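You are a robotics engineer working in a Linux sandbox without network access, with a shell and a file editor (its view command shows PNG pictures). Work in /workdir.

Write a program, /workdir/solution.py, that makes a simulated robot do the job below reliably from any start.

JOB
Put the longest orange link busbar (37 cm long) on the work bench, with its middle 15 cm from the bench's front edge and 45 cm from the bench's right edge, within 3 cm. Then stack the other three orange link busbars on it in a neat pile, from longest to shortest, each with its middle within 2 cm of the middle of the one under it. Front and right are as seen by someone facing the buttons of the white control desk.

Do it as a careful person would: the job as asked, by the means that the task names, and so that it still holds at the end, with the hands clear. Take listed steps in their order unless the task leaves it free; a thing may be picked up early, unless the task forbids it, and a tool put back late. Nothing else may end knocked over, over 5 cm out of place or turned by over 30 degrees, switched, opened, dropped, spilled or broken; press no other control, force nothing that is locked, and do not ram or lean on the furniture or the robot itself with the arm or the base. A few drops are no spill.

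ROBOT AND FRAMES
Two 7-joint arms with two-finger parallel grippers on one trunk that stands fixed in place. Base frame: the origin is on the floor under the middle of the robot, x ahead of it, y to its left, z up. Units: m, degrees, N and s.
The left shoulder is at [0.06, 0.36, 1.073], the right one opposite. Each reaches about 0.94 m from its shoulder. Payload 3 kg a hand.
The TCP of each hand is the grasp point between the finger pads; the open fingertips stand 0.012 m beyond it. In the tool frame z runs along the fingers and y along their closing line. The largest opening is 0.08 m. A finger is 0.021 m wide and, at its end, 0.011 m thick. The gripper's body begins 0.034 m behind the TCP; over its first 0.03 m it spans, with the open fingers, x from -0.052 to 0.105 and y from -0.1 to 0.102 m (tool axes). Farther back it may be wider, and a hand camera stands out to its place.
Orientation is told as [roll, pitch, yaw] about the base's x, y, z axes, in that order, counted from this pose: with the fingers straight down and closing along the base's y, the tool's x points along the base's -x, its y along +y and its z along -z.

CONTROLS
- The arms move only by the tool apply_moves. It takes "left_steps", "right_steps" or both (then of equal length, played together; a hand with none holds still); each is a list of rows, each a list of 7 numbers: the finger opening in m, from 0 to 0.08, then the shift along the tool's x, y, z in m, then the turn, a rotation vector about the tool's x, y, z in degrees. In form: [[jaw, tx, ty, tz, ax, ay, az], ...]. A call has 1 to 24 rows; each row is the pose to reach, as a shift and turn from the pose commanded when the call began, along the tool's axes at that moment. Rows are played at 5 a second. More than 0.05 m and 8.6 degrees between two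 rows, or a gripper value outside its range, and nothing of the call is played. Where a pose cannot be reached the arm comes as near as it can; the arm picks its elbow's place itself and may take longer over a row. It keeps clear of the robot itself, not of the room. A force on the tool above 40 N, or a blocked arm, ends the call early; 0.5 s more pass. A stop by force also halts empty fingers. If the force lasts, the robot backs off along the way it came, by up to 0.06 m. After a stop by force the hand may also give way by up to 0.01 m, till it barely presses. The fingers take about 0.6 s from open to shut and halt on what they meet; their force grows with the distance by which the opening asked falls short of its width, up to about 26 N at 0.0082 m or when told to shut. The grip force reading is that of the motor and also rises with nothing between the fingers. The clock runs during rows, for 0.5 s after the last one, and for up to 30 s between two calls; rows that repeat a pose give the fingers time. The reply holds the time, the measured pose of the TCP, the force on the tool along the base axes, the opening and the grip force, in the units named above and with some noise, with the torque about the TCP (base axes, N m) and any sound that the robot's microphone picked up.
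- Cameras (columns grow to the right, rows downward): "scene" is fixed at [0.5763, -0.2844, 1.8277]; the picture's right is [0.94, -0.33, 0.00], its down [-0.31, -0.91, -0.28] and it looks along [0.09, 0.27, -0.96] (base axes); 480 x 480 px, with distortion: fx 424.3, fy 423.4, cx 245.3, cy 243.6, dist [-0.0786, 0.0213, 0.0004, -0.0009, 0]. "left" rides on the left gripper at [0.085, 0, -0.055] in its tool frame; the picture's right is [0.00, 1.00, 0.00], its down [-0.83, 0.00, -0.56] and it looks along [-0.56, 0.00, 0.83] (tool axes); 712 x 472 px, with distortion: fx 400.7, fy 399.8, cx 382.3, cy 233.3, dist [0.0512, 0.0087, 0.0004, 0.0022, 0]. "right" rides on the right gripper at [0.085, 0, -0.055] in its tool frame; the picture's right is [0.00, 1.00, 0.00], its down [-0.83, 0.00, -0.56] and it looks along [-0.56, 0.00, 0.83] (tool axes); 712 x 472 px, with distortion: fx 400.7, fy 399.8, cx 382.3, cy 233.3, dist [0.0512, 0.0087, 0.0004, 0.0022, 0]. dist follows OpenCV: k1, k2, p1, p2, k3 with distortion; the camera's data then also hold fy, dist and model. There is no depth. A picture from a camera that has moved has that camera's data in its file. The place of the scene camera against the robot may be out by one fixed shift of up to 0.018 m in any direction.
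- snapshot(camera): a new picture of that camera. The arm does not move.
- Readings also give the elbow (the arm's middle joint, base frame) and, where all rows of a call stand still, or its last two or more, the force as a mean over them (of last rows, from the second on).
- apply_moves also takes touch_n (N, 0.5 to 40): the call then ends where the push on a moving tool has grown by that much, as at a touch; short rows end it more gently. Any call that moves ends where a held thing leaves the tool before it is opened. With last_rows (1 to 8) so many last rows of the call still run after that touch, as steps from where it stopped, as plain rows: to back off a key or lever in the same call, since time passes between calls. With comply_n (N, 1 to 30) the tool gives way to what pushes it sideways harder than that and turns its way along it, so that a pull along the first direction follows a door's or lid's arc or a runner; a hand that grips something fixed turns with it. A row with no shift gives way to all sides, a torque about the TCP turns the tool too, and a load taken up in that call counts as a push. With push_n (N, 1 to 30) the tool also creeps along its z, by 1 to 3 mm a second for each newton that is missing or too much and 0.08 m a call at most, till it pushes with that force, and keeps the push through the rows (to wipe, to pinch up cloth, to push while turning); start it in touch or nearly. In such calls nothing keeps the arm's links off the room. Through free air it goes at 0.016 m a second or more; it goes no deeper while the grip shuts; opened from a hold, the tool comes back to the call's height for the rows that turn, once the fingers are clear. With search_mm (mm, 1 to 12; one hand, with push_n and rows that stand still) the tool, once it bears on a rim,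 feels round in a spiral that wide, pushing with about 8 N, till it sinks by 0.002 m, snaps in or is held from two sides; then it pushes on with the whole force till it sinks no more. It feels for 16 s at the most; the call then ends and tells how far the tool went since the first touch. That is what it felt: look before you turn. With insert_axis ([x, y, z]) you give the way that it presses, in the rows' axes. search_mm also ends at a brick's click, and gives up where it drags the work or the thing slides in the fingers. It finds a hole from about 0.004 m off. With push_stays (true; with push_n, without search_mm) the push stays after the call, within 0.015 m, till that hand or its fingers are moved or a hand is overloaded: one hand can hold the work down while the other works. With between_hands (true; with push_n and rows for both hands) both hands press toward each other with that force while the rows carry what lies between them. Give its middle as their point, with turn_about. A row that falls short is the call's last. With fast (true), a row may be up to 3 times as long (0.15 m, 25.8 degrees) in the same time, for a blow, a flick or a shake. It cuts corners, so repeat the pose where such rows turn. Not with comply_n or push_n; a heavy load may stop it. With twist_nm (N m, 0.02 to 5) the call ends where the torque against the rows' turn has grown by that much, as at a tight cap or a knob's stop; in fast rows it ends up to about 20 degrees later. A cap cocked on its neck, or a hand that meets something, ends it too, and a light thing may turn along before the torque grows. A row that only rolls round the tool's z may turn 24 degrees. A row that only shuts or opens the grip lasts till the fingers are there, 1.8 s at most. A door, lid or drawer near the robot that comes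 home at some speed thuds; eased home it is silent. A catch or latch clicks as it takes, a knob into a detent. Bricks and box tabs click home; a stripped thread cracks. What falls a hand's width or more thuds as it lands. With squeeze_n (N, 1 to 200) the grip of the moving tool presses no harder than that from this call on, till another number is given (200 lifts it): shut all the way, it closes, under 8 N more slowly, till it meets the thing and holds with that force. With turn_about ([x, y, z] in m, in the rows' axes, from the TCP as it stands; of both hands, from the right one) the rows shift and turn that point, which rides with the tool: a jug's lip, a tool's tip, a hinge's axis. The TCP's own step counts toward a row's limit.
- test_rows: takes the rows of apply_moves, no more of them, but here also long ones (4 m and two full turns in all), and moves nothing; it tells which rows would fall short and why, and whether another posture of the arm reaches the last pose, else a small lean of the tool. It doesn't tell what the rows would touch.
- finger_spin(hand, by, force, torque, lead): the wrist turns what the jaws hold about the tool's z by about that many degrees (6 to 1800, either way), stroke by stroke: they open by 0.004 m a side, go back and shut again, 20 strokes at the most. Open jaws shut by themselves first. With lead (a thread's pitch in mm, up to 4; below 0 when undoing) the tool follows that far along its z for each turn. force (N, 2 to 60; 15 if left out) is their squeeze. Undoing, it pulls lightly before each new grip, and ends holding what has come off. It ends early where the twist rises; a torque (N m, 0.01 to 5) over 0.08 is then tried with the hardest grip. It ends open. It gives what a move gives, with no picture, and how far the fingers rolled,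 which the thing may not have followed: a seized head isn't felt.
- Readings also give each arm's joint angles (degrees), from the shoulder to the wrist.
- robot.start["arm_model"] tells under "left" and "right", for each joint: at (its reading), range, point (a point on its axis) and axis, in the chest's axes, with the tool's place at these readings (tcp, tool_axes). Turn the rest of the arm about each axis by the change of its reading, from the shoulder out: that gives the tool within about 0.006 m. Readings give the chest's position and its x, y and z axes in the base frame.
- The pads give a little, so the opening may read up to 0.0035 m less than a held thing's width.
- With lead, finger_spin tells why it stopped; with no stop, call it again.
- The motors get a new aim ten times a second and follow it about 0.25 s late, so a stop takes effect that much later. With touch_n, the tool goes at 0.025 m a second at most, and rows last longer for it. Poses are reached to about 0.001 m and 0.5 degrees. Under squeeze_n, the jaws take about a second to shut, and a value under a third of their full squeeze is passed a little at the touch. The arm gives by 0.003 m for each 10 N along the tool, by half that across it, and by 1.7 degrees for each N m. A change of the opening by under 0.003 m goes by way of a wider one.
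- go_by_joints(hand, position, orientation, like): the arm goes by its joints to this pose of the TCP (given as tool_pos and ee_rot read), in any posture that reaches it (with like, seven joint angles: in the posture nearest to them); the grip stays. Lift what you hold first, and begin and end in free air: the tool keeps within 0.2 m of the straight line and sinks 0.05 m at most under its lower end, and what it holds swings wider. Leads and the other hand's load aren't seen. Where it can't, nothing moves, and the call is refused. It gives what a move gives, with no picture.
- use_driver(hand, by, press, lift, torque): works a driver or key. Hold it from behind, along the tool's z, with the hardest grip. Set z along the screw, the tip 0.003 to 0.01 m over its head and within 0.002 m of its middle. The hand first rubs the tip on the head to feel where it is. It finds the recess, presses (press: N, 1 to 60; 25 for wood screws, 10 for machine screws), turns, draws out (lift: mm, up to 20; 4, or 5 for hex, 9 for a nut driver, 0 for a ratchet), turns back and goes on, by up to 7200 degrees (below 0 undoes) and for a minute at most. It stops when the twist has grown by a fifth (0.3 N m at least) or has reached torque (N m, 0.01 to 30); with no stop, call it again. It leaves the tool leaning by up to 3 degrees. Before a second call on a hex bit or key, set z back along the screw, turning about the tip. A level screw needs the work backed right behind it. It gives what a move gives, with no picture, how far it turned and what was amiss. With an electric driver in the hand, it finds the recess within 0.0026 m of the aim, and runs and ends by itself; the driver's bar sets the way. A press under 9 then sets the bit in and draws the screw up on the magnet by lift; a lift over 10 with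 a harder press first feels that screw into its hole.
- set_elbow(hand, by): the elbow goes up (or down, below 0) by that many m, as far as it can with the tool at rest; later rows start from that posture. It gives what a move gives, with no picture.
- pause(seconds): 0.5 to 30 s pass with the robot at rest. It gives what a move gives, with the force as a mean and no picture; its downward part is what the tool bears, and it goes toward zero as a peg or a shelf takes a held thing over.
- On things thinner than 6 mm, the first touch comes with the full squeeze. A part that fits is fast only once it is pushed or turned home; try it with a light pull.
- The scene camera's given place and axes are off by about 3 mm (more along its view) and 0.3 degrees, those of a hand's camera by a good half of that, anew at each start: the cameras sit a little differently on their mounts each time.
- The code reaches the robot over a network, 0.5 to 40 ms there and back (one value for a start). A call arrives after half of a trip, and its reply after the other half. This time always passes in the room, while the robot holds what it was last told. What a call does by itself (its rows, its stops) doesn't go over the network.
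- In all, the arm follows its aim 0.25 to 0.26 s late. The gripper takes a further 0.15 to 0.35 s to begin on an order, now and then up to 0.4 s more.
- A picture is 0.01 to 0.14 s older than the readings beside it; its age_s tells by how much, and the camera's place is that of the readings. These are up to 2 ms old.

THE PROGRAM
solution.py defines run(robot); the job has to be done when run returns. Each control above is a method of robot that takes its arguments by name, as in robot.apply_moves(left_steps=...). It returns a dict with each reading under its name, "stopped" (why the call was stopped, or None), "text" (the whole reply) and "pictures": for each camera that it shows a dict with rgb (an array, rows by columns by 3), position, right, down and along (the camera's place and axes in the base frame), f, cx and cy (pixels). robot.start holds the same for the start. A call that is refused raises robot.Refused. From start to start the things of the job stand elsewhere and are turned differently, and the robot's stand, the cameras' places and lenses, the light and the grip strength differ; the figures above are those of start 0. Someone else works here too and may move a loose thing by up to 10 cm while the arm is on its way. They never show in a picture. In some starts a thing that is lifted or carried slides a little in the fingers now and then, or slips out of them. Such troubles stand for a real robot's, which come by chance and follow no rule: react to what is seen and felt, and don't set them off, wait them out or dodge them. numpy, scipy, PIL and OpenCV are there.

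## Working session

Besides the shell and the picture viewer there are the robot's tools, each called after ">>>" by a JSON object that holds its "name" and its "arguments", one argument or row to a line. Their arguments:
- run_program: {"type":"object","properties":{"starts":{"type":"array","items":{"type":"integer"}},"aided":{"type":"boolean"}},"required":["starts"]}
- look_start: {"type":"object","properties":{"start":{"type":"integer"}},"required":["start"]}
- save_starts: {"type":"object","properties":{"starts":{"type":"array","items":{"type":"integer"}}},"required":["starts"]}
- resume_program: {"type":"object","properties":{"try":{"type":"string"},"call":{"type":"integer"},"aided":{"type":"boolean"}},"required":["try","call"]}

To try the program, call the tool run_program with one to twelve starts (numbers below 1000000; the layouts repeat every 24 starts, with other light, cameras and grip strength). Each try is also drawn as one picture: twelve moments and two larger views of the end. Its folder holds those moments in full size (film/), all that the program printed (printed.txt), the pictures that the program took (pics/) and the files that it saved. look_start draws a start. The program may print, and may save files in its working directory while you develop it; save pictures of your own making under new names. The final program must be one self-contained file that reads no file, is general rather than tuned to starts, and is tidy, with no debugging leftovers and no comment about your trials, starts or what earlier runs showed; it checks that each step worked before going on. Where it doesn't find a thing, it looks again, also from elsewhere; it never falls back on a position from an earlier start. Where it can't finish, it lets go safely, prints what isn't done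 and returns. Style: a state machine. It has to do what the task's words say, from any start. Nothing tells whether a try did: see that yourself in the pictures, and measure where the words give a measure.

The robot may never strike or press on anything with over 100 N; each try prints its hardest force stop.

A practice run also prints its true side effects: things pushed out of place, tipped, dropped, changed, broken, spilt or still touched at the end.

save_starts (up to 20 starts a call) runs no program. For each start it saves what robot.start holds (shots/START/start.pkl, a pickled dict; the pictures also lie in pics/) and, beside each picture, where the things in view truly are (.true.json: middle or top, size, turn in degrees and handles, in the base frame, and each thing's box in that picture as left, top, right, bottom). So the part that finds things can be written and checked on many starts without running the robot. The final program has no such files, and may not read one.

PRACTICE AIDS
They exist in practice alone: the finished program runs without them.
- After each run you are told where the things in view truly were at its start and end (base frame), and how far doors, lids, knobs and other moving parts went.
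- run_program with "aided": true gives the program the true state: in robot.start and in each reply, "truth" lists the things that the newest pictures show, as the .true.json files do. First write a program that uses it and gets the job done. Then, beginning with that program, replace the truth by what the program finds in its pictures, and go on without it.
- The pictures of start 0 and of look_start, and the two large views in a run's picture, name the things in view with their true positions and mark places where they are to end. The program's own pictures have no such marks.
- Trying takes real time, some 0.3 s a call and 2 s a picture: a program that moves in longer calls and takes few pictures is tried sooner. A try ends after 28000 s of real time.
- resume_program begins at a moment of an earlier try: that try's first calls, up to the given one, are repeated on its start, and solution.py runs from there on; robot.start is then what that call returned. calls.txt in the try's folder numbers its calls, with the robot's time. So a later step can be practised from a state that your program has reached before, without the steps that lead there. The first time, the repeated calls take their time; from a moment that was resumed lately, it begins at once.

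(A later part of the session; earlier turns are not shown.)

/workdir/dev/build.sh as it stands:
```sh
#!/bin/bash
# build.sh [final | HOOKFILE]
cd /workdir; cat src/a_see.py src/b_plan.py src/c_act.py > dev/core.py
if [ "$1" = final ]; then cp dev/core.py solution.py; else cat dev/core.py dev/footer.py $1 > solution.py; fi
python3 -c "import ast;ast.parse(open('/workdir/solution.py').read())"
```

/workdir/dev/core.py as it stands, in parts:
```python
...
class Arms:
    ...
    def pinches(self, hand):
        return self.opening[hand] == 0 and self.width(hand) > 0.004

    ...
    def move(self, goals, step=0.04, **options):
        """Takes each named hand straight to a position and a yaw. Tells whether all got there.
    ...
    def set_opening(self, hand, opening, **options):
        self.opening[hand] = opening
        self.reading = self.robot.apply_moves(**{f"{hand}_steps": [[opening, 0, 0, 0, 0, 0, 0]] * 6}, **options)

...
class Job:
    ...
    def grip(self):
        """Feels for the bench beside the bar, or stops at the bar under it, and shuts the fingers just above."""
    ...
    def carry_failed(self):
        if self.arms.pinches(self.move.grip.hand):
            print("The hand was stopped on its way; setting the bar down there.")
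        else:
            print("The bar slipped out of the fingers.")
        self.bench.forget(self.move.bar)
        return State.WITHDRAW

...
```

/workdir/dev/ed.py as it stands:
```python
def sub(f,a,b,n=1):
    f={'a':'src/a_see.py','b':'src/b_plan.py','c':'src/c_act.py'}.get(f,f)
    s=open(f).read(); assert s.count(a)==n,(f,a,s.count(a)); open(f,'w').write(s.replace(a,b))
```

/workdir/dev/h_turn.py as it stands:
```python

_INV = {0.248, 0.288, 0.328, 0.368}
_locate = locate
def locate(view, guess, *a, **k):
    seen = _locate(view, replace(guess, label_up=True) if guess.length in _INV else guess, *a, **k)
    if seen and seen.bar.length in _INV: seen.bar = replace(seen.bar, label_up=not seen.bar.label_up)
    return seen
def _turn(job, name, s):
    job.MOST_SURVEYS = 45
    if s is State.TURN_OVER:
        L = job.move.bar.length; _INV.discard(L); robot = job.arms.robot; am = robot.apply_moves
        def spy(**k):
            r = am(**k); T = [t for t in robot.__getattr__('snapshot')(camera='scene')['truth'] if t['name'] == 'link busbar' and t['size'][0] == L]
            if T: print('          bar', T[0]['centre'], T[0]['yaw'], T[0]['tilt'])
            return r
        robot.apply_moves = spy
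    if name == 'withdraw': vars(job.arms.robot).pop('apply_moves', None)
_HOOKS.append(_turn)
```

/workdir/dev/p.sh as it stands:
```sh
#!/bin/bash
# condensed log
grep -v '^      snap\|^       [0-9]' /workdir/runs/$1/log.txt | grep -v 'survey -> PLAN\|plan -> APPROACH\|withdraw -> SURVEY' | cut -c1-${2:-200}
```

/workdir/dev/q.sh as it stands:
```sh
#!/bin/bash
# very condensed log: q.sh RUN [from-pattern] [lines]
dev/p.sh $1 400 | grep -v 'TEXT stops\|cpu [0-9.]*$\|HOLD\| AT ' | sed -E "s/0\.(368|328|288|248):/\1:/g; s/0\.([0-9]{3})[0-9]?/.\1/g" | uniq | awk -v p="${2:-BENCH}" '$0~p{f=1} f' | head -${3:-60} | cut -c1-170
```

```bash
cd /workdir; grep -A16 "grip -> TURN_OVER" runs/017_start10/log.txt | grep -v "snap" | head -75 | cut -c1-250; tail -20 runs/017_start10/log.txt | cut -c1-200; cat runs/017_start10/printed.txt | tail -20
```

```text
[31.9] grip -> TURN_OVER cpu 0.0
       37.0 right 23 [0.6145, -0.2773, 1.1876] [-0.2, -0.2, 90.2] F [-0.5, -0.6, -0.6] M [-0.02, 0.0, 0.02] w 0.022 3.7 
          bar [0.615, -0.21, 1.031] -90.0 67
       38.4 right 4 [0.615, -0.2698, 1.2304] [0.0, 0.1, 90.1] F [0.0, 0.3, -0.5] M [0.04, -0.01, -0.04] w 0.0198 1.0 stopped in row 4 (right hand): the held thing left the tool; the commanded pose is now the measured one
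          bar [0.615, -0.277, 1.044] 127.0 90
The hand was stopped on its way; setting the bar down there.
[38.4] turn_over -> WITHDRAW cpu 0.0
       39.5 right 23 [0.6143, -0.2706, 1.2306] [0.0, 0.1, 90.1] F [-0.1, 1.3, -1.7] M [0.06, 0.02, 0.01] w 0.02 3.1 stopped in row 3 (right hand): the force on the tool changed by as much as was asked; the commanded pose now l
          bar [0.614, -0.277, 1.044] -139.0 90
       41.7 right 6 [0.6144, -0.2705, 1.2306] [0.0, 0.1, 90.1] F [0.6, 0.2, -1.2] M [0.02, -0.02, -0.02] w 0.032 0.1 
     TEXT heard: thud
          bar [0.609, -0.074, 0.864] 92.0 180
[41.7] withdraw -> SURVEY cpu 0.0
       45.0 right 14 [0.5604, -0.2475, 1.2799] [0.0, -0.2, -0.1] F [-0.2, -0.2, 0.7] M [-0.01, -0.02, -0.01] w 0.0796 0.0 
       45.0 left 14 [0.5548, 0.2519, 1.2813] [0.0, 0.0, 0.0] F [0.1, -0.3, 0.3] M [0.02, 0.03, -0.04] w 0.0799 0.1 
--
[94.8] grip -> TURN_OVER cpu 0.0
       97.0 right 23 [0.6425, -0.3441, 0.974] [-0.2, 0.1, 90.7] F [-0.4, -0.5, 0.7] M [0.03, -0.05, 0.01] w 0.0056 0.0 stopped in row 9 (right hand): the held thing left the tool; the commanded pose is now the measured one
          bar [0.642, -0.187, 0.864] 91.0 180
The hand was stopped on its way; setting the bar down there.
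[97.0] turn_over -> WITHDRAW cpu 0.0
       102.2 right 23 [0.6427, -0.3433, 0.9345] [-0.1, 0.1, 90.7] F [0.4, -0.6, -1.1] M [-0.01, 0.01, -0.01] w 0.0001 10.0 
          bar [0.642, -0.187, 0.864] 91.0 180
       107.3 right 23 [0.6424, -0.3441, 0.8953] [-0.1, 0.1, 90.7] F [0.3, -1.0, 0.0] M [0.0, 0.03, 0.0] w 0.0001 9.7 
          bar [0.642, -0.187, 0.864] 91.0 180
       110.2 right 17 [0.6425, -0.3433, 0.8799] [-0.1, 0.1, 90.7] F [-0.3, 0.3, -0.2] M [0.01, 0.02, -0.02] w 0.0001 10.4 stopped in row 12 (right hand): the force on the tool changed by as much as was asked; the commanded pose now 
          bar [0.642, -0.187, 0.864] 91.0 180
       112.4 right 6 [0.6425, -0.3433, 0.88] [-0.1, 0.0, 90.7] F [-0.6, -0.2, 0.4] M [-0.01, 0.0, 0.0] w 0.0121 0.2 
          bar [0.642, -0.187, 0.864] 91.0 180
       114.3 right 7 [0.6435, -0.3439, 0.9887] [-0.1, 0.1, 90.7] F [0.1, -0.9, 0.7] M [-0.02, 0.0, -0.02] w 0.0121 0.0 
[114.3] withdraw -> SURVEY cpu 0.1
       117.7 right 14 [0.5597, -0.2499, 1.2822] [0.1, -0.1, 0.0] F [0.8, -0.8, -0.9] M [0.02, -0.03, 0.0] w 0.0797 0.0 
       117.7 left 14 [0.5557, 0.2512, 1.2792] [0.0, 0.0, 0.0] F [-0.4, -0.7, 0.1] M [-0.02, 0.01, 0.0] w 0.0799 0.0 
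--
[134.8] grip -> TURN_OVER cpu 0.0
       140.0 right 23 [0.6457, -0.3092, 1.1862] [0.0, 0.2, 91.1] F [0.5, 0.3, -0.5] M [0.0, 0.04, -0.02] w 0.0218 5.0 
          bar [0.645, -0.236, 1.029] 91.0 114
       141.5 right 4 [0.645, -0.3044, 1.2321] [-0.2, -0.2, 91.1] F [0.4, 0.7, -0.4] M [-0.01, -0.02, -0.02] w 0.0138 0.1 stopped in row 4 (right hand): the held thing left the tool; the commanded pose is now the measured one
          bar [0.642, -0.147, 0.908] -88.0 14
The hand was stopped on its way; setting the bar down there.
[141.5] turn_over -> WITHDRAW cpu 0.0
       146.6 right 23 [0.6457, -0.3048, 1.1926] [-0.1, -0.2, 91.1] F [0.4, 0.6, 0.0] M [0.01, -0.01, -0.03] w 0.0001 13.8 
     TEXT heard: thud
          bar [0.641, -0.126, 0.866] -88.0 1
       151.8 right 23 [0.6454, -0.3045, 1.153] [-0.1, -0.2, 91.1] F [-0.8, 0.4, 0.0] M [-0.01, 0.01, -0.03] w 0.0001 14.0 
          bar [0.641, -0.126, 0.866] -88.0 1
       156.9 right 23 [0.6444, -0.3052, 1.1132] [-0.1, -0.2, 91.1] F [0.4, 0.3, -0.2] M [-0.04, -0.01, -0.01] w 0.0001 13.1 
          bar [0.641, -0.126, 0.866] -88.0 1
       162.0 right 23 [0.6443, -0.3039, 1.0738] [-0.1, -0.2, 91.1] F [-0.7, -0.2, 0.1] M [0.0, -0.02, 0.02] w 0.0001 13.3 
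          bar [0.641, -0.126, 0.866] -88.0 1
       167.2 right 23 [0.6446, -0.3039, 1.0346] [-0.1, -0.2, 91.1] F [-0.2, 0.3, -0.4] M [-0.05, 0.0, 0.0] w 0.0001 13.5 
--
[290.3] grip -> TURN_OVER cpu 0.0
       295.2 right 23 [0.6418, -0.2727, 1.1694] [-0.2, -0.1, 90.7] F [0.2, -0.4, -0.1] M [0.0, 0.04, -0.01] w 0.0199 0.0 stopped in row 22 (right hand): the held thing left the tool; the commanded pose is now the measured one
     TEXT heard: thud
          bar [0.641, -0.284, 0.865] -90.0 1
The hand was stopped on its way; setting the bar down there.
[295.2] turn_over -> WITHDRAW cpu 0.0
       300.4 right 23 [0.6413, -0.2728, 1.1299] [-0.1, -0.1, 90.8] F [-0.4, 0.1, -0.2] M [0.01, 0.0, 0.0] w 0.0 26.7 
          bar [0.641, -0.284, 0.864] -90.0 0
       305.5 right 23 [0.6414, -0.2725, 1.091] [-0.1, -0.1, 90.8] F [0.2, -0.5, 0.1] M [-0.01, 0.0, -0.01] w 0.0 26.2 
          bar [0.641, -0.284, 0.864] -90.0 0
       310.6 right 23 [0.6418, -0.2724, 1.0513] [-0.1, -0.1, 90.8] F [-0.2, -0.3, 0.3] M [0.01, -0.02, 0.01] w 0.0 26.9 
          bar [0.641, -0.284, 0.864] -90.0 0
       315.8 right 23 [0.6417, -0.2726, 1.0109] [-0.1, -0.1, 90.8] F [0.0, -0.7, -0.6] M [-0.04, -0.03, 0.0] w 0.0 26.0 
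          bar [0.641, -0.284, 0.864] -90.0 0
       320.9 right 23 [0.6423, -0.2727, 0.9735] [-0.1, -0.1, 90.8] F [-1.0, -0.9, 0.2] M [-0.05, 0.03, 0.0] w 0.0 26.8 
          bar [0.641, -0.284, 0.864] -90.0 0
       326.1 right 23 [0.6412, -0.273, 0.9332] [-0.1, -0.1, 90.8] F [-0.5, 0.7, 0.0] M [-0.02, 0.04, 0.01] w 0.0 27.2 
--
[389.8] grip -> TURN_OVER cpu 0.0
       394.4 left 20 [0.6321, 0.2953, 1.1512] [0.1, 0.0, -90.1] F [0.3, 0.1, 0.0] M [-0.01, -0.01, 0.01] w 0.0199 4.1 
          bar [0.632, 0.273, 1.001] -90.0 78
       395.4 left 23 [0.6319, 0.2958, 1.151] [0.0, 0.0, -90.1] F [0.5, 0.2, -0.7] M [0.01, 0.01, 0.0] w 0.0199 3.6 stopped in row 3 (left hand): the force on the tool changed by as much as was asked; the commanded pose now li
          bar [0.632, 0.276, 1.002] -90.0 79
       798.9 right 13 [0.709, -0.1683, 0.8972] [0.4, -0.1, 90.8] F [0.3, -0.5, 0.6] M [0.16, -0.03, -0.02] w 0.0214 37.9 stopped in row 10 (right hand): the force on the tool changed by as much as was
[798.9] set_down -> RELEASE cpu 0.3
   HOLD -0.0 cam -0.0013 hang 0.0131 z 0.8599
       801.0 right 6 [0.709, -0.1683, 0.8972] [0.4, -0.1, 90.8] F [-0.2, -0.1, -0.9] M [0.01, -0.02, 0.0] w 0.0382 0.0 
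      snap 107 right [(0.368, [0.708, -0.171, 0.864], -90.0, 0), (0.328, [0.709, -0.169, 0.872], -89.0, 0), (0.288, [0.709, -0.167, 0.88], -89.0, 0), (0.248, [0.709, -0.171, 0.888], -89.0, 0)]
[801.0] release -> WITHDRAW cpu 0.3
   BARS 0.368:(0.7083,-0.1668,90.5,L0) 0.328:(0.7085,-0.1671,90.6,L1) 0.288:(0.7089,-0.1680,90.8,L2) 0.248:(0.7090,-0.1683,90.8,L3) piled 4
       803.0 right 6 [0.7084, -0.168, 0.9912] [-0.2, 0.2, 90.9] F [0.2, 0.0, -1.0] M [-0.01, 0.02, 0.02] w 0.0382 0.0 
[803.0] withdraw -> SURVEY cpu 0.0
       806.3 right 14 [0.5595, -0.247, 1.2787] [-0.3, 0.0, -0.3] F [-0.1, 0.3, -1.8] M [0.01, 0.02, 0.01] w 0.08 0.0 
       806.3 left 14 [0.5558, 0.2502, 1.2788] [-0.2, 0.0, 0.0] F [0.0, 0.1, 0.8] M [0.0, 0.0, -0.02] w 0.08 0.2 
      snap 108 right [(0.368, [0.708, -0.171, 0.864], -90.0, 0), (0.328, [0.709, -0.169, 0.872], -89.0, 0), (0.288, [0.709, -0.167, 0.88], -89.0, 0), (0.248, [0.709, -0.171, 0.888], -89.0, 0)]
      snap 109 left [(0.368, [0.708, -0.171, 0.864], -90.0, 0), (0.328, [0.709, -0.169, 0.872], -89.0, 0), (0.288, [0.709, -0.167, 0.88], -89.0, 0), (0.248, [0.709, -0.171, 0.888], -89.0, 0)]
[806.3] survey -> PLAN cpu 1.0
   BARS 0.368:(0.7083,-0.1668,90.5,L0) 0.328:(0.7085,-0.1671,90.6,L1) 0.288:(0.7089,-0.1680,90.8,L2) 0.248:(0.7090,-0.1683,90.8,L3) piled 4
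[806.3] plan -> FINISH cpu 0.0
       809.2 right 6 [0.4217, -0.3617, 1.2479] [0.3, -0.3, 0.5] F [-0.4, 0.7, -0.3] M [-0.03, 0.04, 0.01] w 0.08 0.0 
       809.2 left 6 [0.4213, 0.3617, 1.2497] [0.4, -0.1, -0.1] F [1.0, 0.2, -0.2] M [0.0, 0.03, -0.02] w 0.08 0.0 
[809.2] finish -> DONE cpu 0.0
Done: the four busbars are piled at the spot, from longest to shortest.
Done: the four busbars are piled at the spot, from longest to shortest.
```

```bash
cd /workdir; cat dev/ed.py; python3 - <<'E'
import sys; sys.path.insert(0,'dev')
from ed import sub
sub('c','''        arms.set_opening(hand, 0.0, squeeze_n=4 if move.turns_over else 200)
''','''        arms.set_opening(hand, 0.0, squeeze_n=self.SWIVEL * bar.length ** 2 if move.turns_over else 200)
''')
sub('c','''    HOVER = 0.13  # the TCP's height over the bench for a look at one bar
''','''    HOVER = 0.13  # the TCP's height over the bench for a look at one bar
    SWIVEL = 65   # a bar turns in the fingers by its own weight under this squeeze, in N per squared length
''')
sub('c','''    def carry_failed(self):
        if self.arms.pinches(self.move.grip.hand):
''','''    def carry_failed(self):
        self.arms.set_opening(self.move.grip.hand, 0.0, squeeze_n=200)
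        if self.arms.pinches(self.move.grip.hand):
''')
E
dev/build.sh dev/h_turn.py; awk 'length>120{print FILENAME": "FNR": "length}' src/*.py
```

```text
def sub(f,a,b,n=1):
    f={'a':'src/a_see.py','b':'src/b_plan.py','c':'src/c_act.py'}.get(f,f)
    s=open(f).read(); assert s.count(a)==n,(f,a,s.count(a)); open(f,'w').write(s.replace(a,b))
src/b_plan.py: 393: 121
```

>>> {"name": "run_program", "arguments": {
  "starts": [10,14],
  "aided": true
}}

```text
start 10: the program ran to its end; ended at 774 s after 444 calls; force stops 0; side effects: none; picture: runs/018_start10/film.png
truly, at the start (base frame, m): link busbar middle [0.613, -0.158, 0.864], turned -90.0 degrees; link busbar middle [0.797, -0.235, 0.864], turned -91.0 degrees; link busbar middle [0.63, 0.2, 0.864], turned -90.0 degrees; link busbar middle [0.717, 0.226, 0.864], turned -109.0 degrees; used cap bin middle [0.915, -0.37, 0.882], turned -90.0 degrees; main switch middle [0.865, 0.266, 0.927], turned to 90.0 degrees (shut 0.0, open 90.0); used port cap middle [0.935, -0.332, 0.875], turned -90.0 degrees
truly, at the end (base frame, m): link busbar middle [0.708, -0.168, 0.864], turned -90.0 degrees; bench front strip top [0.695, 0.59, 0.86], turned -90.0 degrees; link busbar middle [0.709, -0.167, 0.872], turned -90.0 degrees; link busbar middle [0.709, -0.167, 0.88], turned -90.0 degrees; link busbar middle [0.71, -0.168, 0.888], turned -89.0 degrees
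truly, parts that move: main switch turns from 0 (shut) to 90 (open) degrees: 90 at the start, 90 to 90 on the way, 90 at the end; degreaser bottle trigger turns from 0 (shut) to 20 (open) degrees: -0 at the start, -0 to -0 on the way, -0 at the end; mode switch turns from 0 (shut) to 90 (open) degrees: 0 at the start, 0 to 0 on the way, 0 at the end; scanner button slides from 0 (shut) to 3 (open) mm: -0 at the start, -0 to -0 on the way, -0 at the end; vacuum switch turns from 0 (shut) to 90 (open) degrees: 0 at the start, 0 to 0 on the way, 0 at the end; swing across button slides from 0 (shut) to 4 (open) mm: -0 at the start, -0 to -0 on the way, -0 at the end; lower button slides from 0 (shut) to 4 (open) mm: -0 at the start, -0 to -0 on the way, -0 at the end; reset button slides from 0 (shut) to 4 (open) mm: -0 at the start, -0 to -0 on the way, -0 at the end
Done: the four busbars are piled at the spot, from longest to shortest.

start 14: the program ran to its end; ended at 1338 s after 832 calls; force stops 0; side effects: none; picture: runs/018_start14/film.png
truly, at the start (base frame, m): link busbar middle [0.581, -0.099, 0.864], turned -90.0 degrees; bench front strip top [0.695, 0.59, 0.86], turned -90.0 degrees; link busbar middle [0.763, -0.223, 0.864], turned 84.0 degrees; link busbar middle [0.616, 0.27, 0.864], turned -98.0 degrees; link busbar middle [0.728, 0.28, 0.864], turned -108.0 degrees; mode switch middle [0.865, 0.331, 0.927], turned to 0.0 degrees (shut 0.0, open 90.0); main switch middle [0.865, 0.266, 0.927], turned to 90.0 degrees (shut 0.0, open 90.0); vacuum switch middle [0.865, 0.396, 0.927], turned to 0.0 degrees (shut 0.0, open 90.0); swing across button middle [0.865, 0.455, 0.923], slid to -0.0 (shut 0.0, open 0.004);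 lower button middle [0.865, 0.51, 0.923], slid to -0.0 (shut 0.0, open 0.004); reset button middle [0.947, 0.4, 0.923], slid to -0.0 (shut 0.0, open 0.004); swing square button middle [0.935, 0.455, 0.923], slid to -0.0 (shut 0.0, open 0.004)
truly, at the end (base frame, m): link busbar middle [0.777, -0.164, 0.864], turned -90.0 degrees; bench front strip top [0.695, 0.59, 0.86], turned -90.0 degrees; link busbar middle [0.648, -0.184, 0.864], turned 90.0 degrees; link busbar middle [0.616, 0.27, 0.864], turned -98.0 degrees; link busbar middle [0.728, 0.28, 0.864], turned -108.0 degrees
truly, parts that move: mode switch turns from 0 (shut) to 90 (open) degrees: 0 at the start, 0 to 0 on the way, 0 at the end; main switch turns from 0 (shut) to 90 (open) degrees: 90 at the start, 90 to 90 on the way, 90 at the end; vacuum switch turns from 0 (shut) to 90 (open) degrees: 0 at the start, 0 to 0 on the way, 0 at the end; swing across button slides from 0 (shut) to 4 (open) mm: -0 at the start, -0 to -0 on the way, -0 at the end; lower button slides from 0 (shut) to 4 (open) mm: -0 at the start, -0 to -0 on the way, -0 at the end; reset button slides from 0 (shut) to 4 (open) mm: -0 at the start, -0 to -0 on the way, -0 at the end; swing square button slides from 0 (shut) to 4 (open) mm: -0 at the start, -0 to -0 on the way, -0 at the end; scanner button slides from 0 (shut) to 3 (open) mm: -0 at the start, -0 to -0 on the way, -0 at the end
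Not done: the tries ran out. Busbars that are not in their place: 37 cm, 33 cm, 29 cm, 25 cm.
```

```bash
cd /workdir; dev/q.sh 018_start14 BENCH 150 | cut -c1-150; echo; dev/q.sh 018_start10 BENCH 400 | grep -c "slipped\|stopped on"; dev/q.sh 018_start10 BENCH 400 | grep "TURN\|slipped\|stopped on\|thud" | cut -c1-100
```

```text
   BENCH 0.86 [ .559 -.613] 368:(.707,-.163,90.2,L0)
   BARS 368:(.580,-.100,90.1,L0,DOWN) 328:(.762,-.224,84.2,L0,DOWN) 288:(.615,.268,82.2,L0,DOWN) 248:(.726,.278,71.8,L0,DOWN) piled 0
   MOVE right 0.0 0.04   328:(.762,-.224,84.2,L0,DOWN) -> 328:(.647,-.203,90.2,L0,DOWN) => 328:(.647,-.203,90.2,L0,DOWN)
The bar slipped out of the fingers.
   TRUTH moved .328 ([.764, -.223, .877], 84.0, 1) -> ([.664, -.208, .864], 90.0, 0) snap 9
   BARS 368:(.580,-.100,90.1,L0,DOWN) 288:(.615,.268,82.2,L0,DOWN) 248:(.726,.278,71.8,L0,DOWN) 328:(.662,-.208,89.7,L0,DOWN) piled 0
   MOVE right 0.0 0.04   328:(.662,-.208,89.7,L0,DOWN) -> 328:(.647,-.183,90.2,L0,DOWN) => 328:(.647,-.183,90.2,L0,DOWN)
   BARS 368:(.580,-.100,90.1,L0,DOWN) 288:(.615,.268,82.2,L0,DOWN) 248:(.726,.278,71.8,L0,DOWN) 328:(.648,-.182,90.4,L0,DOWN) piled 0
   MOVE right 0.0 0.04   368:(.580,-.100,90.1,L0,DOWN) -> 368:(.777,-.142,90.2,L0,DOWN) => 368:(.777,-.142,90.2,L0,DOWN)
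   BARS 288:(.615,.268,82.2,L0,DOWN) 248:(.726,.278,71.8,L0,DOWN) 328:(.648,-.182,90.4,L0,DOWN) 368:(.778,-.143,90.2,L0,DOWN) piled 0
   MOVE right 0.0 0.04   368:(.778,-.143,90.2,L0,DOWN) -> 368:(.777,-.182,90.2,L0,DOWN) => 368:(.777,-.182,90.2,L0,DOWN)
   BARS 288:(.615,.268,82.2,L0,DOWN) 248:(.726,.278,71.8,L0,DOWN) 328:(.648,-.182,90.4,L0,DOWN) 368:(.776,-.182,90.2,L0,DOWN) piled 0
   MOVE right 0.0 0.04   368:(.776,-.182,90.2,L0,DOWN) -> 368:(.777,-.142,90.2,L0,DOWN) => 368:(.777,-.142,90.2,L0,DOWN)
The bar slipped out of the fingers.
   TRUTH moved .368 ([.777, -.184, .879], -90.0, 0) -> ([.778, -.166, .864], -90.0, 0) snap 35
   BARS 288:(.615,.268,82.2,L0,DOWN) 248:(.726,.278,71.8,L0,DOWN) 328:(.648,-.182,90.4,L0,DOWN) 368:(.776,-.166,90.4,L0,DOWN) piled 0
   MOVE right 0.0 0.04   368:(.776,-.166,90.4,L0,DOWN) -> 368:(.777,-.122,90.2,L0,DOWN) => 368:(.777,-.122,90.2,L0,DOWN)
   BARS 288:(.615,.268,82.2,L0,DOWN) 248:(.726,.278,71.8,L0,DOWN) 328:(.648,-.182,90.4,L0,DOWN) 368:(.776,-.122,89.9,L0,DOWN) piled 0
   MOVE right 0.0 0.04   368:(.776,-.122,89.9,L0,DOWN) -> 368:(.777,-.162,90.2,L0,DOWN) => 368:(.777,-.162,90.2,L0,DOWN)
   BARS 288:(.615,.268,82.2,L0,DOWN) 248:(.726,.278,71.8,L0,DOWN) 328:(.648,-.182,90.4,L0,DOWN) 368:(.776,-.163,90.1,L0,DOWN) piled 0
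   MOVE right 0.0 0.04   368:(.776,-.163,90.1,L0,DOWN) -> 368:(.777,-.202,90.2,L0,DOWN) => 368:(.777,-.202,90.2,L0,DOWN)
   BARS 288:(.615,.268,82.2,L0,DOWN) 248:(.726,.278,71.8,L0,DOWN) 328:(.648,-.182,90.4,L0,DOWN) 368:(.778,-.202,90.4,L0,DOWN) piled 0
   MOVE right 0.0 0.04   368:(.778,-.202,90.4,L0,DOWN) -> 368:(.777,-.122,90.2,L0,DOWN) => 368:(.777,-.122,90.2,L0,DOWN)
   BARS 288:(.615,.268,82.2,L0,DOWN) 248:(.726,.278,71.8,L0,DOWN) 328:(.648,-.182,90.4,L0,DOWN) 368:(.777,-.123,90.2,L0,DOWN) piled 0
   MOVE right 0.0 0.04   368:(.777,-.123,90.2,L0,DOWN) -> 368:(.777,-.162,90.2,L0,DOWN) => 368:(.777,-.162,90.2,L0,DOWN)
   BARS 288:(.615,.268,82.2,L0,DOWN) 248:(.726,.278,71.8,L0,DOWN) 328:(.648,-.182,90.4,L0,DOWN) 368:(.778,-.161,90.1,L0,DOWN) piled 0
   MOVE right 0.0 0.04   368:(.778,-.161,90.1,L0,DOWN) -> 368:(.777,-.202,90.2,L0,DOWN) => 368:(.777,-.202,90.2,L0,DOWN)
   BARS 288:(.615,.268,82.2,L0,DOWN) 248:(.726,.278,71.8,L0,DOWN) 328:(.648,-.182,90.4,L0,DOWN) 368:(.777,-.202,90.4,L0,DOWN) piled 0
   MOVE right 0.0 0.04   368:(.777,-.202,90.4,L0,DOWN) -> 368:(.777,-.162,90.2,L0,DOWN) => 368:(.777,-.162,90.2,L0,DOWN)
   BARS 288:(.615,.268,82.2,L0,DOWN) 248:(.726,.278,71.8,L0,DOWN) 328:(.648,-.182,90.4,L0,DOWN) 368:(.776,-.162,90.3,L0,DOWN) piled 0
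   MOVE right 0.0 0.04   368:(.776,-.162,90.3,L0,DOWN) -> 368:(.777,-.122,90.2,L0,DOWN) => 368:(.777,-.122,90.2,L0,DOWN)
   BARS 288:(.615,.268,82.2,L0,DOWN) 248:(.726,.278,71.8,L0,DOWN) 328:(.648,-.182,90.4,L0,DOWN) 368:(.778,-.124,90.2,L0,DOWN) piled 0
   MOVE right 0.0 0.04   368:(.778,-.124,90.2,L0,DOWN) -> 368:(.777,-.162,90.2,L0,DOWN) => 368:(.777,-.162,90.2,L0,DOWN)
   BARS 288:(.615,.268,82.2,L0,DOWN) 248:(.726,.278,71.8,L0,DOWN) 328:(.648,-.182,90.4,L0,DOWN) 368:(.776,-.161,90.5,L0,DOWN) piled 0
   MOVE right 0.0 0.04   368:(.776,-.161,90.5,L0,DOWN) -> 368:(.777,-.202,90.2,L0,DOWN) => 368:(.777,-.202,90.2,L0,DOWN)
   BARS 288:(.615,.268,82.2,L0,DOWN) 248:(.726,.278,71.8,L0,DOWN) 328:(.648,-.182,90.4,L0,DOWN) 368:(.777,-.203,90.2,L0,DOWN) piled 0
   MOVE right 0.0 0.04   368:(.777,-.203,90.2,L0,DOWN) -> 368:(.777,-.122,90.2,L0,DOWN) => 368:(.777,-.122,90.2,L0,DOWN)
   BARS 288:(.615,.268,82.2,L0,DOWN) 248:(.726,.278,71.8,L0,DOWN) 328:(.648,-.182,90.4,L0,DOWN) 368:(.778,-.122,90.1,L0,DOWN) piled 0
   MOVE right 0.0 0.04   368:(.778,-.122,90.1,L0,DOWN) -> 368:(.777,-.162,90.2,L0,DOWN) => 368:(.777,-.162,90.2,L0,DOWN)
   BARS 288:(.615,.268,82.2,L0,DOWN) 248:(.726,.278,71.8,L0,DOWN) 328:(.648,-.182,90.4,L0,DOWN) 368:(.777,-.162,90.2,L0,DOWN) piled 0
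   MOVE right 0.0 0.04   368:(.777,-.162,90.2,L0,DOWN) -> 368:(.777,-.202,90.2,L0,DOWN) => 368:(.777,-.202,90.2,L0,DOWN)
   BARS 288:(.615,.268,82.2,L0,DOWN) 248:(.726,.278,71.8,L0,DOWN) 328:(.648,-.182,90.4,L0,DOWN) 368:(.777,-.202,90.0,L0,DOWN) piled 0
   MOVE right 0.0 0.04   368:(.777,-.202,90.0,L0,DOWN) -> 368:(.777,-.122,90.2,L0,DOWN) => 368:(.777,-.122,90.2,L0,DOWN)
The bar slipped out of the fingers.
   BARS 288:(.615,.268,82.2,L0,DOWN) 248:(.726,.278,71.8,L0,DOWN) 328:(.648,-.182,90.4,L0,DOWN) 368:(.777,-.205,90.2,L0,DOWN) piled 0
   MOVE right 0.0 0.04   368:(.777,-.205,90.2,L0,DOWN) -> 368:(.777,-.122,90.2,L0,DOWN) => 368:(.777,-.122,90.2,L0,DOWN)
   BARS 288:(.615,.268,82.2,L0,DOWN) 248:(.726,.278,71.8,L0,DOWN) 328:(.648,-.182,90.4,L0,DOWN) 368:(.778,-.123,90.1,L0,DOWN) piled 0
   MOVE right 0.0 0.04   368:(.778,-.123,90.1,L0,DOWN) -> 368:(.777,-.162,90.2,L0,DOWN) => 368:(.777,-.162,90.2,L0,DOWN)
   BARS 288:(.615,.268,82.2,L0,DOWN) 248:(.726,.278,71.8,L0,DOWN) 328:(.648,-.182,90.4,L0,DOWN) 368:(.777,-.162,90.4,L0,DOWN) piled 0
   MOVE right 0.0 0.04   368:(.777,-.162,90.4,L0,DOWN) -> 368:(.777,-.122,90.2,L0,DOWN) => 368:(.777,-.122,90.2,L0,DOWN)
   BARS 288:(.615,.268,82.2,L0,DOWN) 248:(.726,.278,71.8,L0,DOWN) 328:(.648,-.182,90.4,L0,DOWN) 368:(.778,-.123,90.3,L0,DOWN) piled 0
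   MOVE right 0.0 0.04   368:(.778,-.123,90.3,L0,DOWN) -> 368:(.777,-.162,90.2,L0,DOWN) => 368:(.777,-.162,90.2,L0,DOWN)
The bar slipped out of the fingers.
   TRUTH moved .368 ([.778, -.125, .877], -90.0, 1) -> ([.777, -.165, .864], -90.0, 0) snap 156
   BARS 288:(.615,.268,82.2,L0,DOWN) 248:(.726,.278,71.8,L0,DOWN) 328:(.648,-.182,90.4,L0,DOWN) 368:(.776,-.165,90.0,L0,DOWN) piled 0
   MOVE right 0.0 0.04   368:(.776,-.165,90.0,L0,DOWN) -> 368:(.777,-.202,90.2,L0,DOWN) => 368:(.777,-.202,90.2,L0,DOWN)
   BARS 288:(.615,.268,82.2,L0,DOWN) 248:(.726,.278,71.8,L0,DOWN) 328:(.648,-.182,90.4,L0,DOWN) 368:(.778,-.202,90.1,L0,DOWN) piled 0
   MOVE right 0.0 0.04   368:(.778,-.202,90.1,L0,DOWN) -> 368:(.777,-.162,90.2,L0,DOWN) => 368:(.777,-.162,90.2,L0,DOWN)
   BARS 288:(.615,.268,82.2,L0,DOWN) 248:(.726,.278,71.8,L0,DOWN) 328:(.648,-.182,90.4,L0,DOWN) 368:(.777,-.163,90.1,L0,DOWN) piled 0
   MOVE right 0.0 0.04   368:(.777,-.163,90.1,L0,DOWN) -> 368:(.777,-.202,90.2,L0,DOWN) => 368:(.777,-.202,90.2,L0,DOWN)
   BARS 288:(.615,.268,82.2,L0,DOWN) 248:(.726,.278,71.8,L0,DOWN) 328:(.648,-.182,90.4,L0,DOWN) 368:(.779,-.201,90.4,L0,DOWN) piled 0
   MOVE right 0.0 0.04   368:(.779,-.201,90.4,L0,DOWN) -> 368:(.777,-.162,90.2,L0,DOWN) => 368:(.777,-.162,90.2,L0,DOWN)
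   BARS 288:(.615,.268,82.2,L0,DOWN) 248:(.726,.278,71.8,L0,DOWN) 328:(.648,-.182,90.4,L0,DOWN) 368:(.776,-.163,90.2,L0,DOWN) piled 0
   MOVE right 0.0 0.04   368:(.776,-.163,90.2,L0,DOWN) -> 368:(.777,-.122,90.2,L0,DOWN) => 368:(.777,-.122,90.2,L0,DOWN)
The bar slipped out of the fingers.
   TRUTH moved .368 ([.778, -.166, .877], -90.0, 1) -> ([.777, -.142, .864], -90.0, 0) snap 189
   BARS 288:(.615,.268,82.2,L0,DOWN) 248:(.726,.278,71.8,L0,DOWN) 328:(.648,-.182,90.4,L0,DOWN) 368:(.775,-.142,90.5,L0,DOWN) piled 0
   MOVE right 0.0 0.04   368:(.775,-.142,90.5,L0,DOWN) -> 368:(.777,-.182,90.2,L0,DOWN) => 368:(.777,-.182,90.2,L0,DOWN)
   BARS 288:(.615,.268,82.2,L0,DOWN) 248:(.726,.278,71.8,L0,DOWN) 328:(.648,-.182,90.4,L0,DOWN) 368:(.777,-.182,90.1,L0,DOWN) piled 0
   MOVE right 0.0 0.04   368:(.777,-.182,90.1,L0,DOWN) -> 368:(.777,-.142,90.2,L0,DOWN) => 368:(.777,-.142,90.2,L0,DOWN)
   BARS 288:(.615,.268,82.2,L0,DOWN) 248:(.726,.278,71.8,L0,DOWN) 328:(.648,-.182,90.4,L0,DOWN) 368:(.778,-.143,90.6,L0,DOWN) piled 0
   MOVE right 0.0 0.04   368:(.778,-.143,90.6,L0,DOWN) -> 368:(.777,-.182,90.2,L0,DOWN) => 368:(.777,-.182,90.2,L0,DOWN)
   BARS 288:(.615,.268,82.2,L0,DOWN) 248:(.726,.278,71.8,L0,DOWN) 328:(.648,-.182,90.4,L0,DOWN) 368:(.777,-.182,90.1,L0,DOWN) piled 0
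   MOVE right 0.0 0.04   368:(.777,-.182,90.1,L0,DOWN) -> 368:(.769,-.187,90.1,L0,DOWN) 368:(.777,-.122,90.2,L0,DOWN) => 368:(.777,-.122,90.2,L0,DOWN)
The bar slipped out of the fingers.
   TRUTH moved .368 ([.777, -.184, .878], -90.0, 0) -> ([.778, -.125, .864], -90.0, 0) snap 215
   BARS 288:(.615,.268,82.2,L0,DOWN) 248:(.726,.278,71.8,L0,DOWN) 328:(.648,-.182,90.4,L0,DOWN) 368:(.776,-.126,90.2,L0,DOWN) piled 0
   MOVE right 0.0 0.04   368:(.776,-.126,90.2,L0,DOWN) -> 368:(.777,-.162,90.2,L0,DOWN) => 368:(.777,-.162,90.2,L0,DOWN)
   BARS 288:(.615,.268,82.2,L0,DOWN) 248:(.726,.278,71.8,L0,DOWN) 328:(.648,-.182,90.4,L0,DOWN) 368:(.777,-.162,90.1,L0,DOWN) piled 0
   MOVE right 0.0 0.04   368:(.777,-.162,90.1,L0,DOWN) -> 368:(.777,-.122,90.2,L0,DOWN) => 368:(.777,-.122,90.2,L0,DOWN)
   BARS 288:(.615,.268,82.2,L0,DOWN) 248:(.726,.278,71.8,L0,DOWN) 328:(.648,-.182,90.4,L0,DOWN) 368:(.778,-.122,90.1,L0,DOWN) piled 0
   MOVE right 0.0 0.04   368:(.778,-.122,90.1,L0,DOWN) -> 368:(.777,-.162,90.2,L0,DOWN) => 368:(.777,-.162,90.2,L0,DOWN)
   BARS 288:(.615,.268,82.2,L0,DOWN) 248:(.726,.278,71.8,L0,DOWN) 328:(.648,-.182,90.4,L0,DOWN) 368:(.776,-.162,90.2,L0,DOWN) piled 0
   MOVE right 0.0 0.04   368:(.776,-.162,90.2,L0,DOWN) -> 368:(.777,-.202,90.2,L0,DOWN) => 368:(.777,-.202,90.2,L0,DOWN)
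   BARS 288:(.615,.268,82.2,L0,DOWN) 248:(.726,.278,71.8,L0,DOWN) 328:(.648,-.182,90.4,L0,DOWN) 368:(.778,-.204,90.5,L0,DOWN) piled 0
   MOVE right 0.0 0.04   368:(.778,-.204,90.5,L0,DOWN) -> 368:(.777,-.122,90.2,L0,DOWN) => 368:(.777,-.122,90.2,L0,DOWN)
   BARS 288:(.615,.268,82.2,L0,DOWN) 248:(.726,.278,71.8,L0,DOWN) 328:(.648,-.182,90.4,L0,DOWN) 368:(.777,-.123,90.3,L0,DOWN) piled 0
   MOVE right 0.0 0.04   368:(.777,-.123,90.3,L0,DOWN) -> 368:(.777,-.162,90.2,L0,DOWN) => 368:(.777,-.162,90.2,L0,DOWN)
   BARS 288:(.615,.268,82.2,L0,DOWN) 248:(.726,.278,71.8,L0,DOWN) 328:(.648,-.182,90.4,L0,DOWN) 368:(.777,-.162,90.1,L0,DOWN) piled 0
   MOVE right 0.0 0.04   368:(.777,-.162,90.1,L0,DOWN) -> 368:(.777,-.202,90.2,L0,DOWN) => 368:(.777,-.202,90.2,L0,DOWN)
The bar slipped out of the fingers.
   BARS 288:(.615,.268,82.2,L0,DOWN) 248:(.726,.278,71.8,L0,DOWN) 328:(.648,-.182,90.4,L0,DOWN) 368:(.775,-.162,90.2,L0,DOWN) piled 0
   MOVE right 0.0 0.04   368:(.775,-.162,90.2,L0,DOWN) -> 368:(.777,-.122,90.2,L0,DOWN) => 368:(.777,-.122,90.2,L0,DOWN)
The bar slipped out of the fingers.
   BARS 288:(.615,.268,82.2,L0,DOWN) 248:(.726,.278,71.8,L0,DOWN) 328:(.648,-.182,90.4,L0,DOWN) 368:(.776,-.162,90.0,L0,DOWN) piled 0
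   MOVE right 0.0 0.04   368:(.776,-.162,90.0,L0,DOWN) -> 368:(.777,-.202,90.2,L0,DOWN) => 368:(.777,-.202,90.2,L0,DOWN)
   BARS 288:(.615,.268,82.2,L0,DOWN) 248:(.726,.278,71.8,L0,DOWN) 328:(.648,-.182,90.4,L0,DOWN) 368:(.778,-.204,90.4,L0,DOWN) piled 0
   MOVE right 0.0 0.04   368:(.778,-.204,90.4,L0,DOWN) -> 368:(.777,-.122,90.2,L0,DOWN) => 368:(.777,-.122,90.2,L0,DOWN)
   BARS 288:(.615,.268,82.2,L0,DOWN) 248:(.726,.278,71.8,L0,DOWN) 328:(.648,-.182,90.4,L0,DOWN) 368:(.776,-.123,90.0,L0,DOWN) piled 0
   MOVE right 0.0 0.04   368:(.776,-.123,90.0,L0,DOWN) -> 368:(.777,-.162,90.2,L0,DOWN) => 368:(.777,-.162,90.2,L0,DOWN)
The bar slipped out of the fingers.
   BARS 288:(.615,.268,82.2,L0,DOWN) 248:(.726,.278,71.8,L0,DOWN) 328:(.648,-.182,90.4,L0,DOWN) 368:(.775,-.126,90.1,L0,DOWN) piled 0
   MOVE right 0.0 0.04   368:(.775,-.126,90.1,L0,DOWN) -> 368:(.777,-.162,90.2,L0,DOWN) => 368:(.777,-.162,90.2,L0,DOWN)
   BARS 288:(.615,.268,82.2,L0,DOWN) 248:(.726,.278,71.8,L0,DOWN) 328:(.648,-.182,90.4,L0,DOWN) 368:(.777,-.162,90.2,L0,DOWN) piled 0
   MOVE right 0.0 0.04   368:(.777,-.162,90.2,L0,DOWN) -> 368:(.777,-.122,90.2,L0,DOWN) => 368:(.777,-.122,90.2,L0,DOWN)
The bar slipped out of the fingers.
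   BARS 288:(.615,.268,82.2,L0,DOWN) 248:(.726,.278,71.8,L0,DOWN) 328:(.648,-.182,90.4,L0,DOWN) 368:(.775,-.164,90.4,L0,DOWN) piled 0
Not done: the tries ran out. Busbars that are not in their place: 37 cm, 33 cm, 29 cm, 25 cm.

7
   MOVE right -.168 0.04  TURN 368:(.614,-.160,90.0,L0,DOWN) -> => 368:(.614,-.160,90.0,L0,DOWN)
The bar slipped out of the fingers.
   MOVE right -.168 0.04  TURN 368:(.616,-.148,90.3,L0,DOWN) -> => 368:(.616,-.148,90.3,L0,DOWN)
The bar slipped out of the fingers.
   MOVE right -.168 0.04  TURN 368:(.615,-.146,90.2,L0,DOWN) -> => 368:(.615,-.146,90.2,L0,DOWN)
The bar slipped out of the fingers.
The bar slipped out of the fingers.
   MOVE right -.148 0.04  TURN 328:(.639,-.203,91.0,L0,DOWN) -> => 328:(.639,-.203,91.0,L0,DOWN)
The bar slipped out of the fingers.
   MOVE right -.148 0.04  TURN 328:(.640,-.191,91.9,L0,DOWN) -> => 328:(.640,-.191,91.9,L0,DOWN)
     TEXT heard: thud
The bar slipped out of the fingers.
   MOVE left -.128 0.04  TURN 288:(.625,.202,-90.1,L0,DOWN) -> => 288:(.625,.202,-90.1,L0,DOWN)
   MOVE left -.128 0.04  TURN 288:(.627,.211,-90.6,L0,DOWN) -> => 288:(.627,.211,-90.6,L0,DOWN)
The bar slipped out of the fingers.
   MOVE left -.108 0.04  TURN 248:(.666,.195,-89.7,L0,DOWN) -> => 248:(.666,.195,-89.7,L0,DOWN)
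   MOVE left -.108 0.04  TURN 248:(.661,.200,-89.7,L0,DOWN) -> => 248:(.661,.200,-89.7,L0,DOWN)
```

```bash
cd /workdir; cat dev/t7.py dev/data.py dev/t11.py; nproc; grep -h "plan -> APPROACH" runs/013*/log.txt | awk '{print $NF}' | sort -n | tail -3; grep -h "TRUTH moved" runs/0{06,07,13,14,15,16,17,18}*/log.txt | wc -l
```

```text
import sys,time;sys.path[:0]=['dev']
from data import *; from mont import montage
from core import *
def V(e): return View(e['pic'],*e['pose'],e['jaw'])
def fmt(b): return f"({b.middle[0]:.3f},{b.middle[1]:.3f},{np.degrees(b.yaw):.0f})"
ims=[];tags=[]
for i,l in logs('005_*'):
    vs=[V(e) for e in l]; t0=time.time(); bars=list(find_bars(vs,.86).values()); t1=time.time()-t0
    bad=[(s.length,fmt(s),s.label_up) for s in bars if np.hypot(*(s.middle-BARS[i][s.length]['centre'][:2]))>.015 or not s.label_up]
    ed=bench_edges(vs,.86,bars); b=Bench(.86,*ed)
    for x in bars: b.record(x)
    b.update_room(vs); out=[];t0=time.time()
    im=np.dstack([b.taken*120]*3).astype('u1'); im[b.inside(map_points())<0]=(0,0,70)
    for x in bars: im[x.gap(map_points())<0]=(255,120,0)
    while b.piled()<4 and len(out)<12:
        m=plan_move(b,[])
        if not m: out.append('NONE'); break
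        out.append(f"{m.bar.length*1000:.0f}{m.grip.hand[0]}{m.grip.offset:+.2f}"+'D'*m.grip.presses+('*' if len(m.route)>1 else '')+('' if m.end.lies_like(b.goal,.002,.002,1) else fmt(m.end))); b.record(m.end)
        im[np.abs(m.end.gap(map_points()))<.002]=(0,255,0)
    print(i,len(bars),(b.corner-[FRONT[i],RIGHT[i]]).round(4),bad,*out,round(t1,1),round(time.time()-t0,1)); ims.append(im[60:220,120:450][::-1,::-1]); tags.append(i)
montage(ims,'dev/m.png',4,1,tags)
import pickle,glob,json,re,numpy as np
from scipy.spatial.transform import Rotation as Rot
R0=np.diag([-1.,1,-1])
FRONT={};RIGHT={};BARS={}
for i in range(24):
    th=[t for c in('scene','left','right') for t in json.load(open(f'/workdir/shots/{i}/pics/000_{c}.true.json'))['things']]
    BARS[i]={t['size'][0]:t for t in th if t['name']=='link busbar'}
    m=[t for t in th if t['name']=='main switch']; m=m[0]['centre'] if m else [.915,.266]
    FRONT[i]=m[0]-.31; RIGHT[i]=m[1]-.876
def starts():
    for i in range(24):
        s=pickle.load(open(f'/workdir/shots/{i}/start.pkl','rb'))
        for h in('right','left'):
            yield dict(start=i,tag='start',hand=h,pic=s['pictures'][h],pose=(np.array(s[h+'_tool_pos']),R0),jaw=.08,truth=list(BARS[i].values()))
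def logs(pat):
    for f in sorted(glob.glob(f'/workdir/runs/{pat}/log.pkl'),key=lambda f:(f.split('_start')[0],int(re.search(r'start(\d+)',f).group(1)))):
        yield int(re.search(r'start(\d+)',f).group(1)),pickle.load(open(f,'rb'))
import cv2
def load(run):
    l=pickle.load(open(glob.glob(f'/workdir/runs/{run}/log.pkl')[0],'rb'))
    for e in l:
        if e['pic']['rgb'].ndim<3: e['pic']['rgb']=cv2.imdecode(e['pic']['rgb'],cv2.IMREAD_COLOR)
    return l
# t11.py run first last : replay a survey's views
import sys;sys.path[:0]=['dev']
from data import *
from core import *
def fmt(b): return f"{b.length}:({b.middle[0]:.3f},{b.middle[1]:.3f},{np.degrees(b.yaw):.1f},L{b.level}{'' if b.label_up else ',EDGE' if b.on_edge else ',DOWN'})"
l=load(sys.argv[1]); a,z=int(sys.argv[2]),int(sys.argv[3]); B=pickle.loads(l[a]['bench'])
b=Bench(B['z'],(B['corner'],B['leftward']),(B['corner'],None)); known={d['length']:Bar(**d) for d in B['bars']}
print('known',*map(fmt,known.values())); print('truth',[(t['size'][0],t['centre'],t['yaw'],t['tilt']) for t in l[a]['truth'] or [] if t['name']=='link busbar'])
vs=[]
for k in range(a,z+1,2):
    vs+=[View(e['pic'],*e['pose'],e['jaw']) for e in l[k:k+2]]; b.bars=known; b.update_bars(vs); print(k,*map(fmt,b.bars.values()))
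if b.missing():
    for v in vs: print([(fmt(s.bar),round(s.score*1e3,2),s.ends) for s in sightings_in(v.without(b.bars.values(),b.z,.003),b.z+BAR_WIDTH,b.missing(),True)])
    b.find_bar_on_edge(vs); print(*map(fmt,b.bars.values()))
b.update_room(vs); m=b.piled()<4 and plan_move(b,[]); print(m and (m.grip,fmt(m.bar),fmt(m.end),m.turns_over))
2
0.3
0.3
0.8
184grep: runs/006*/log.txt: No such file or directory
```

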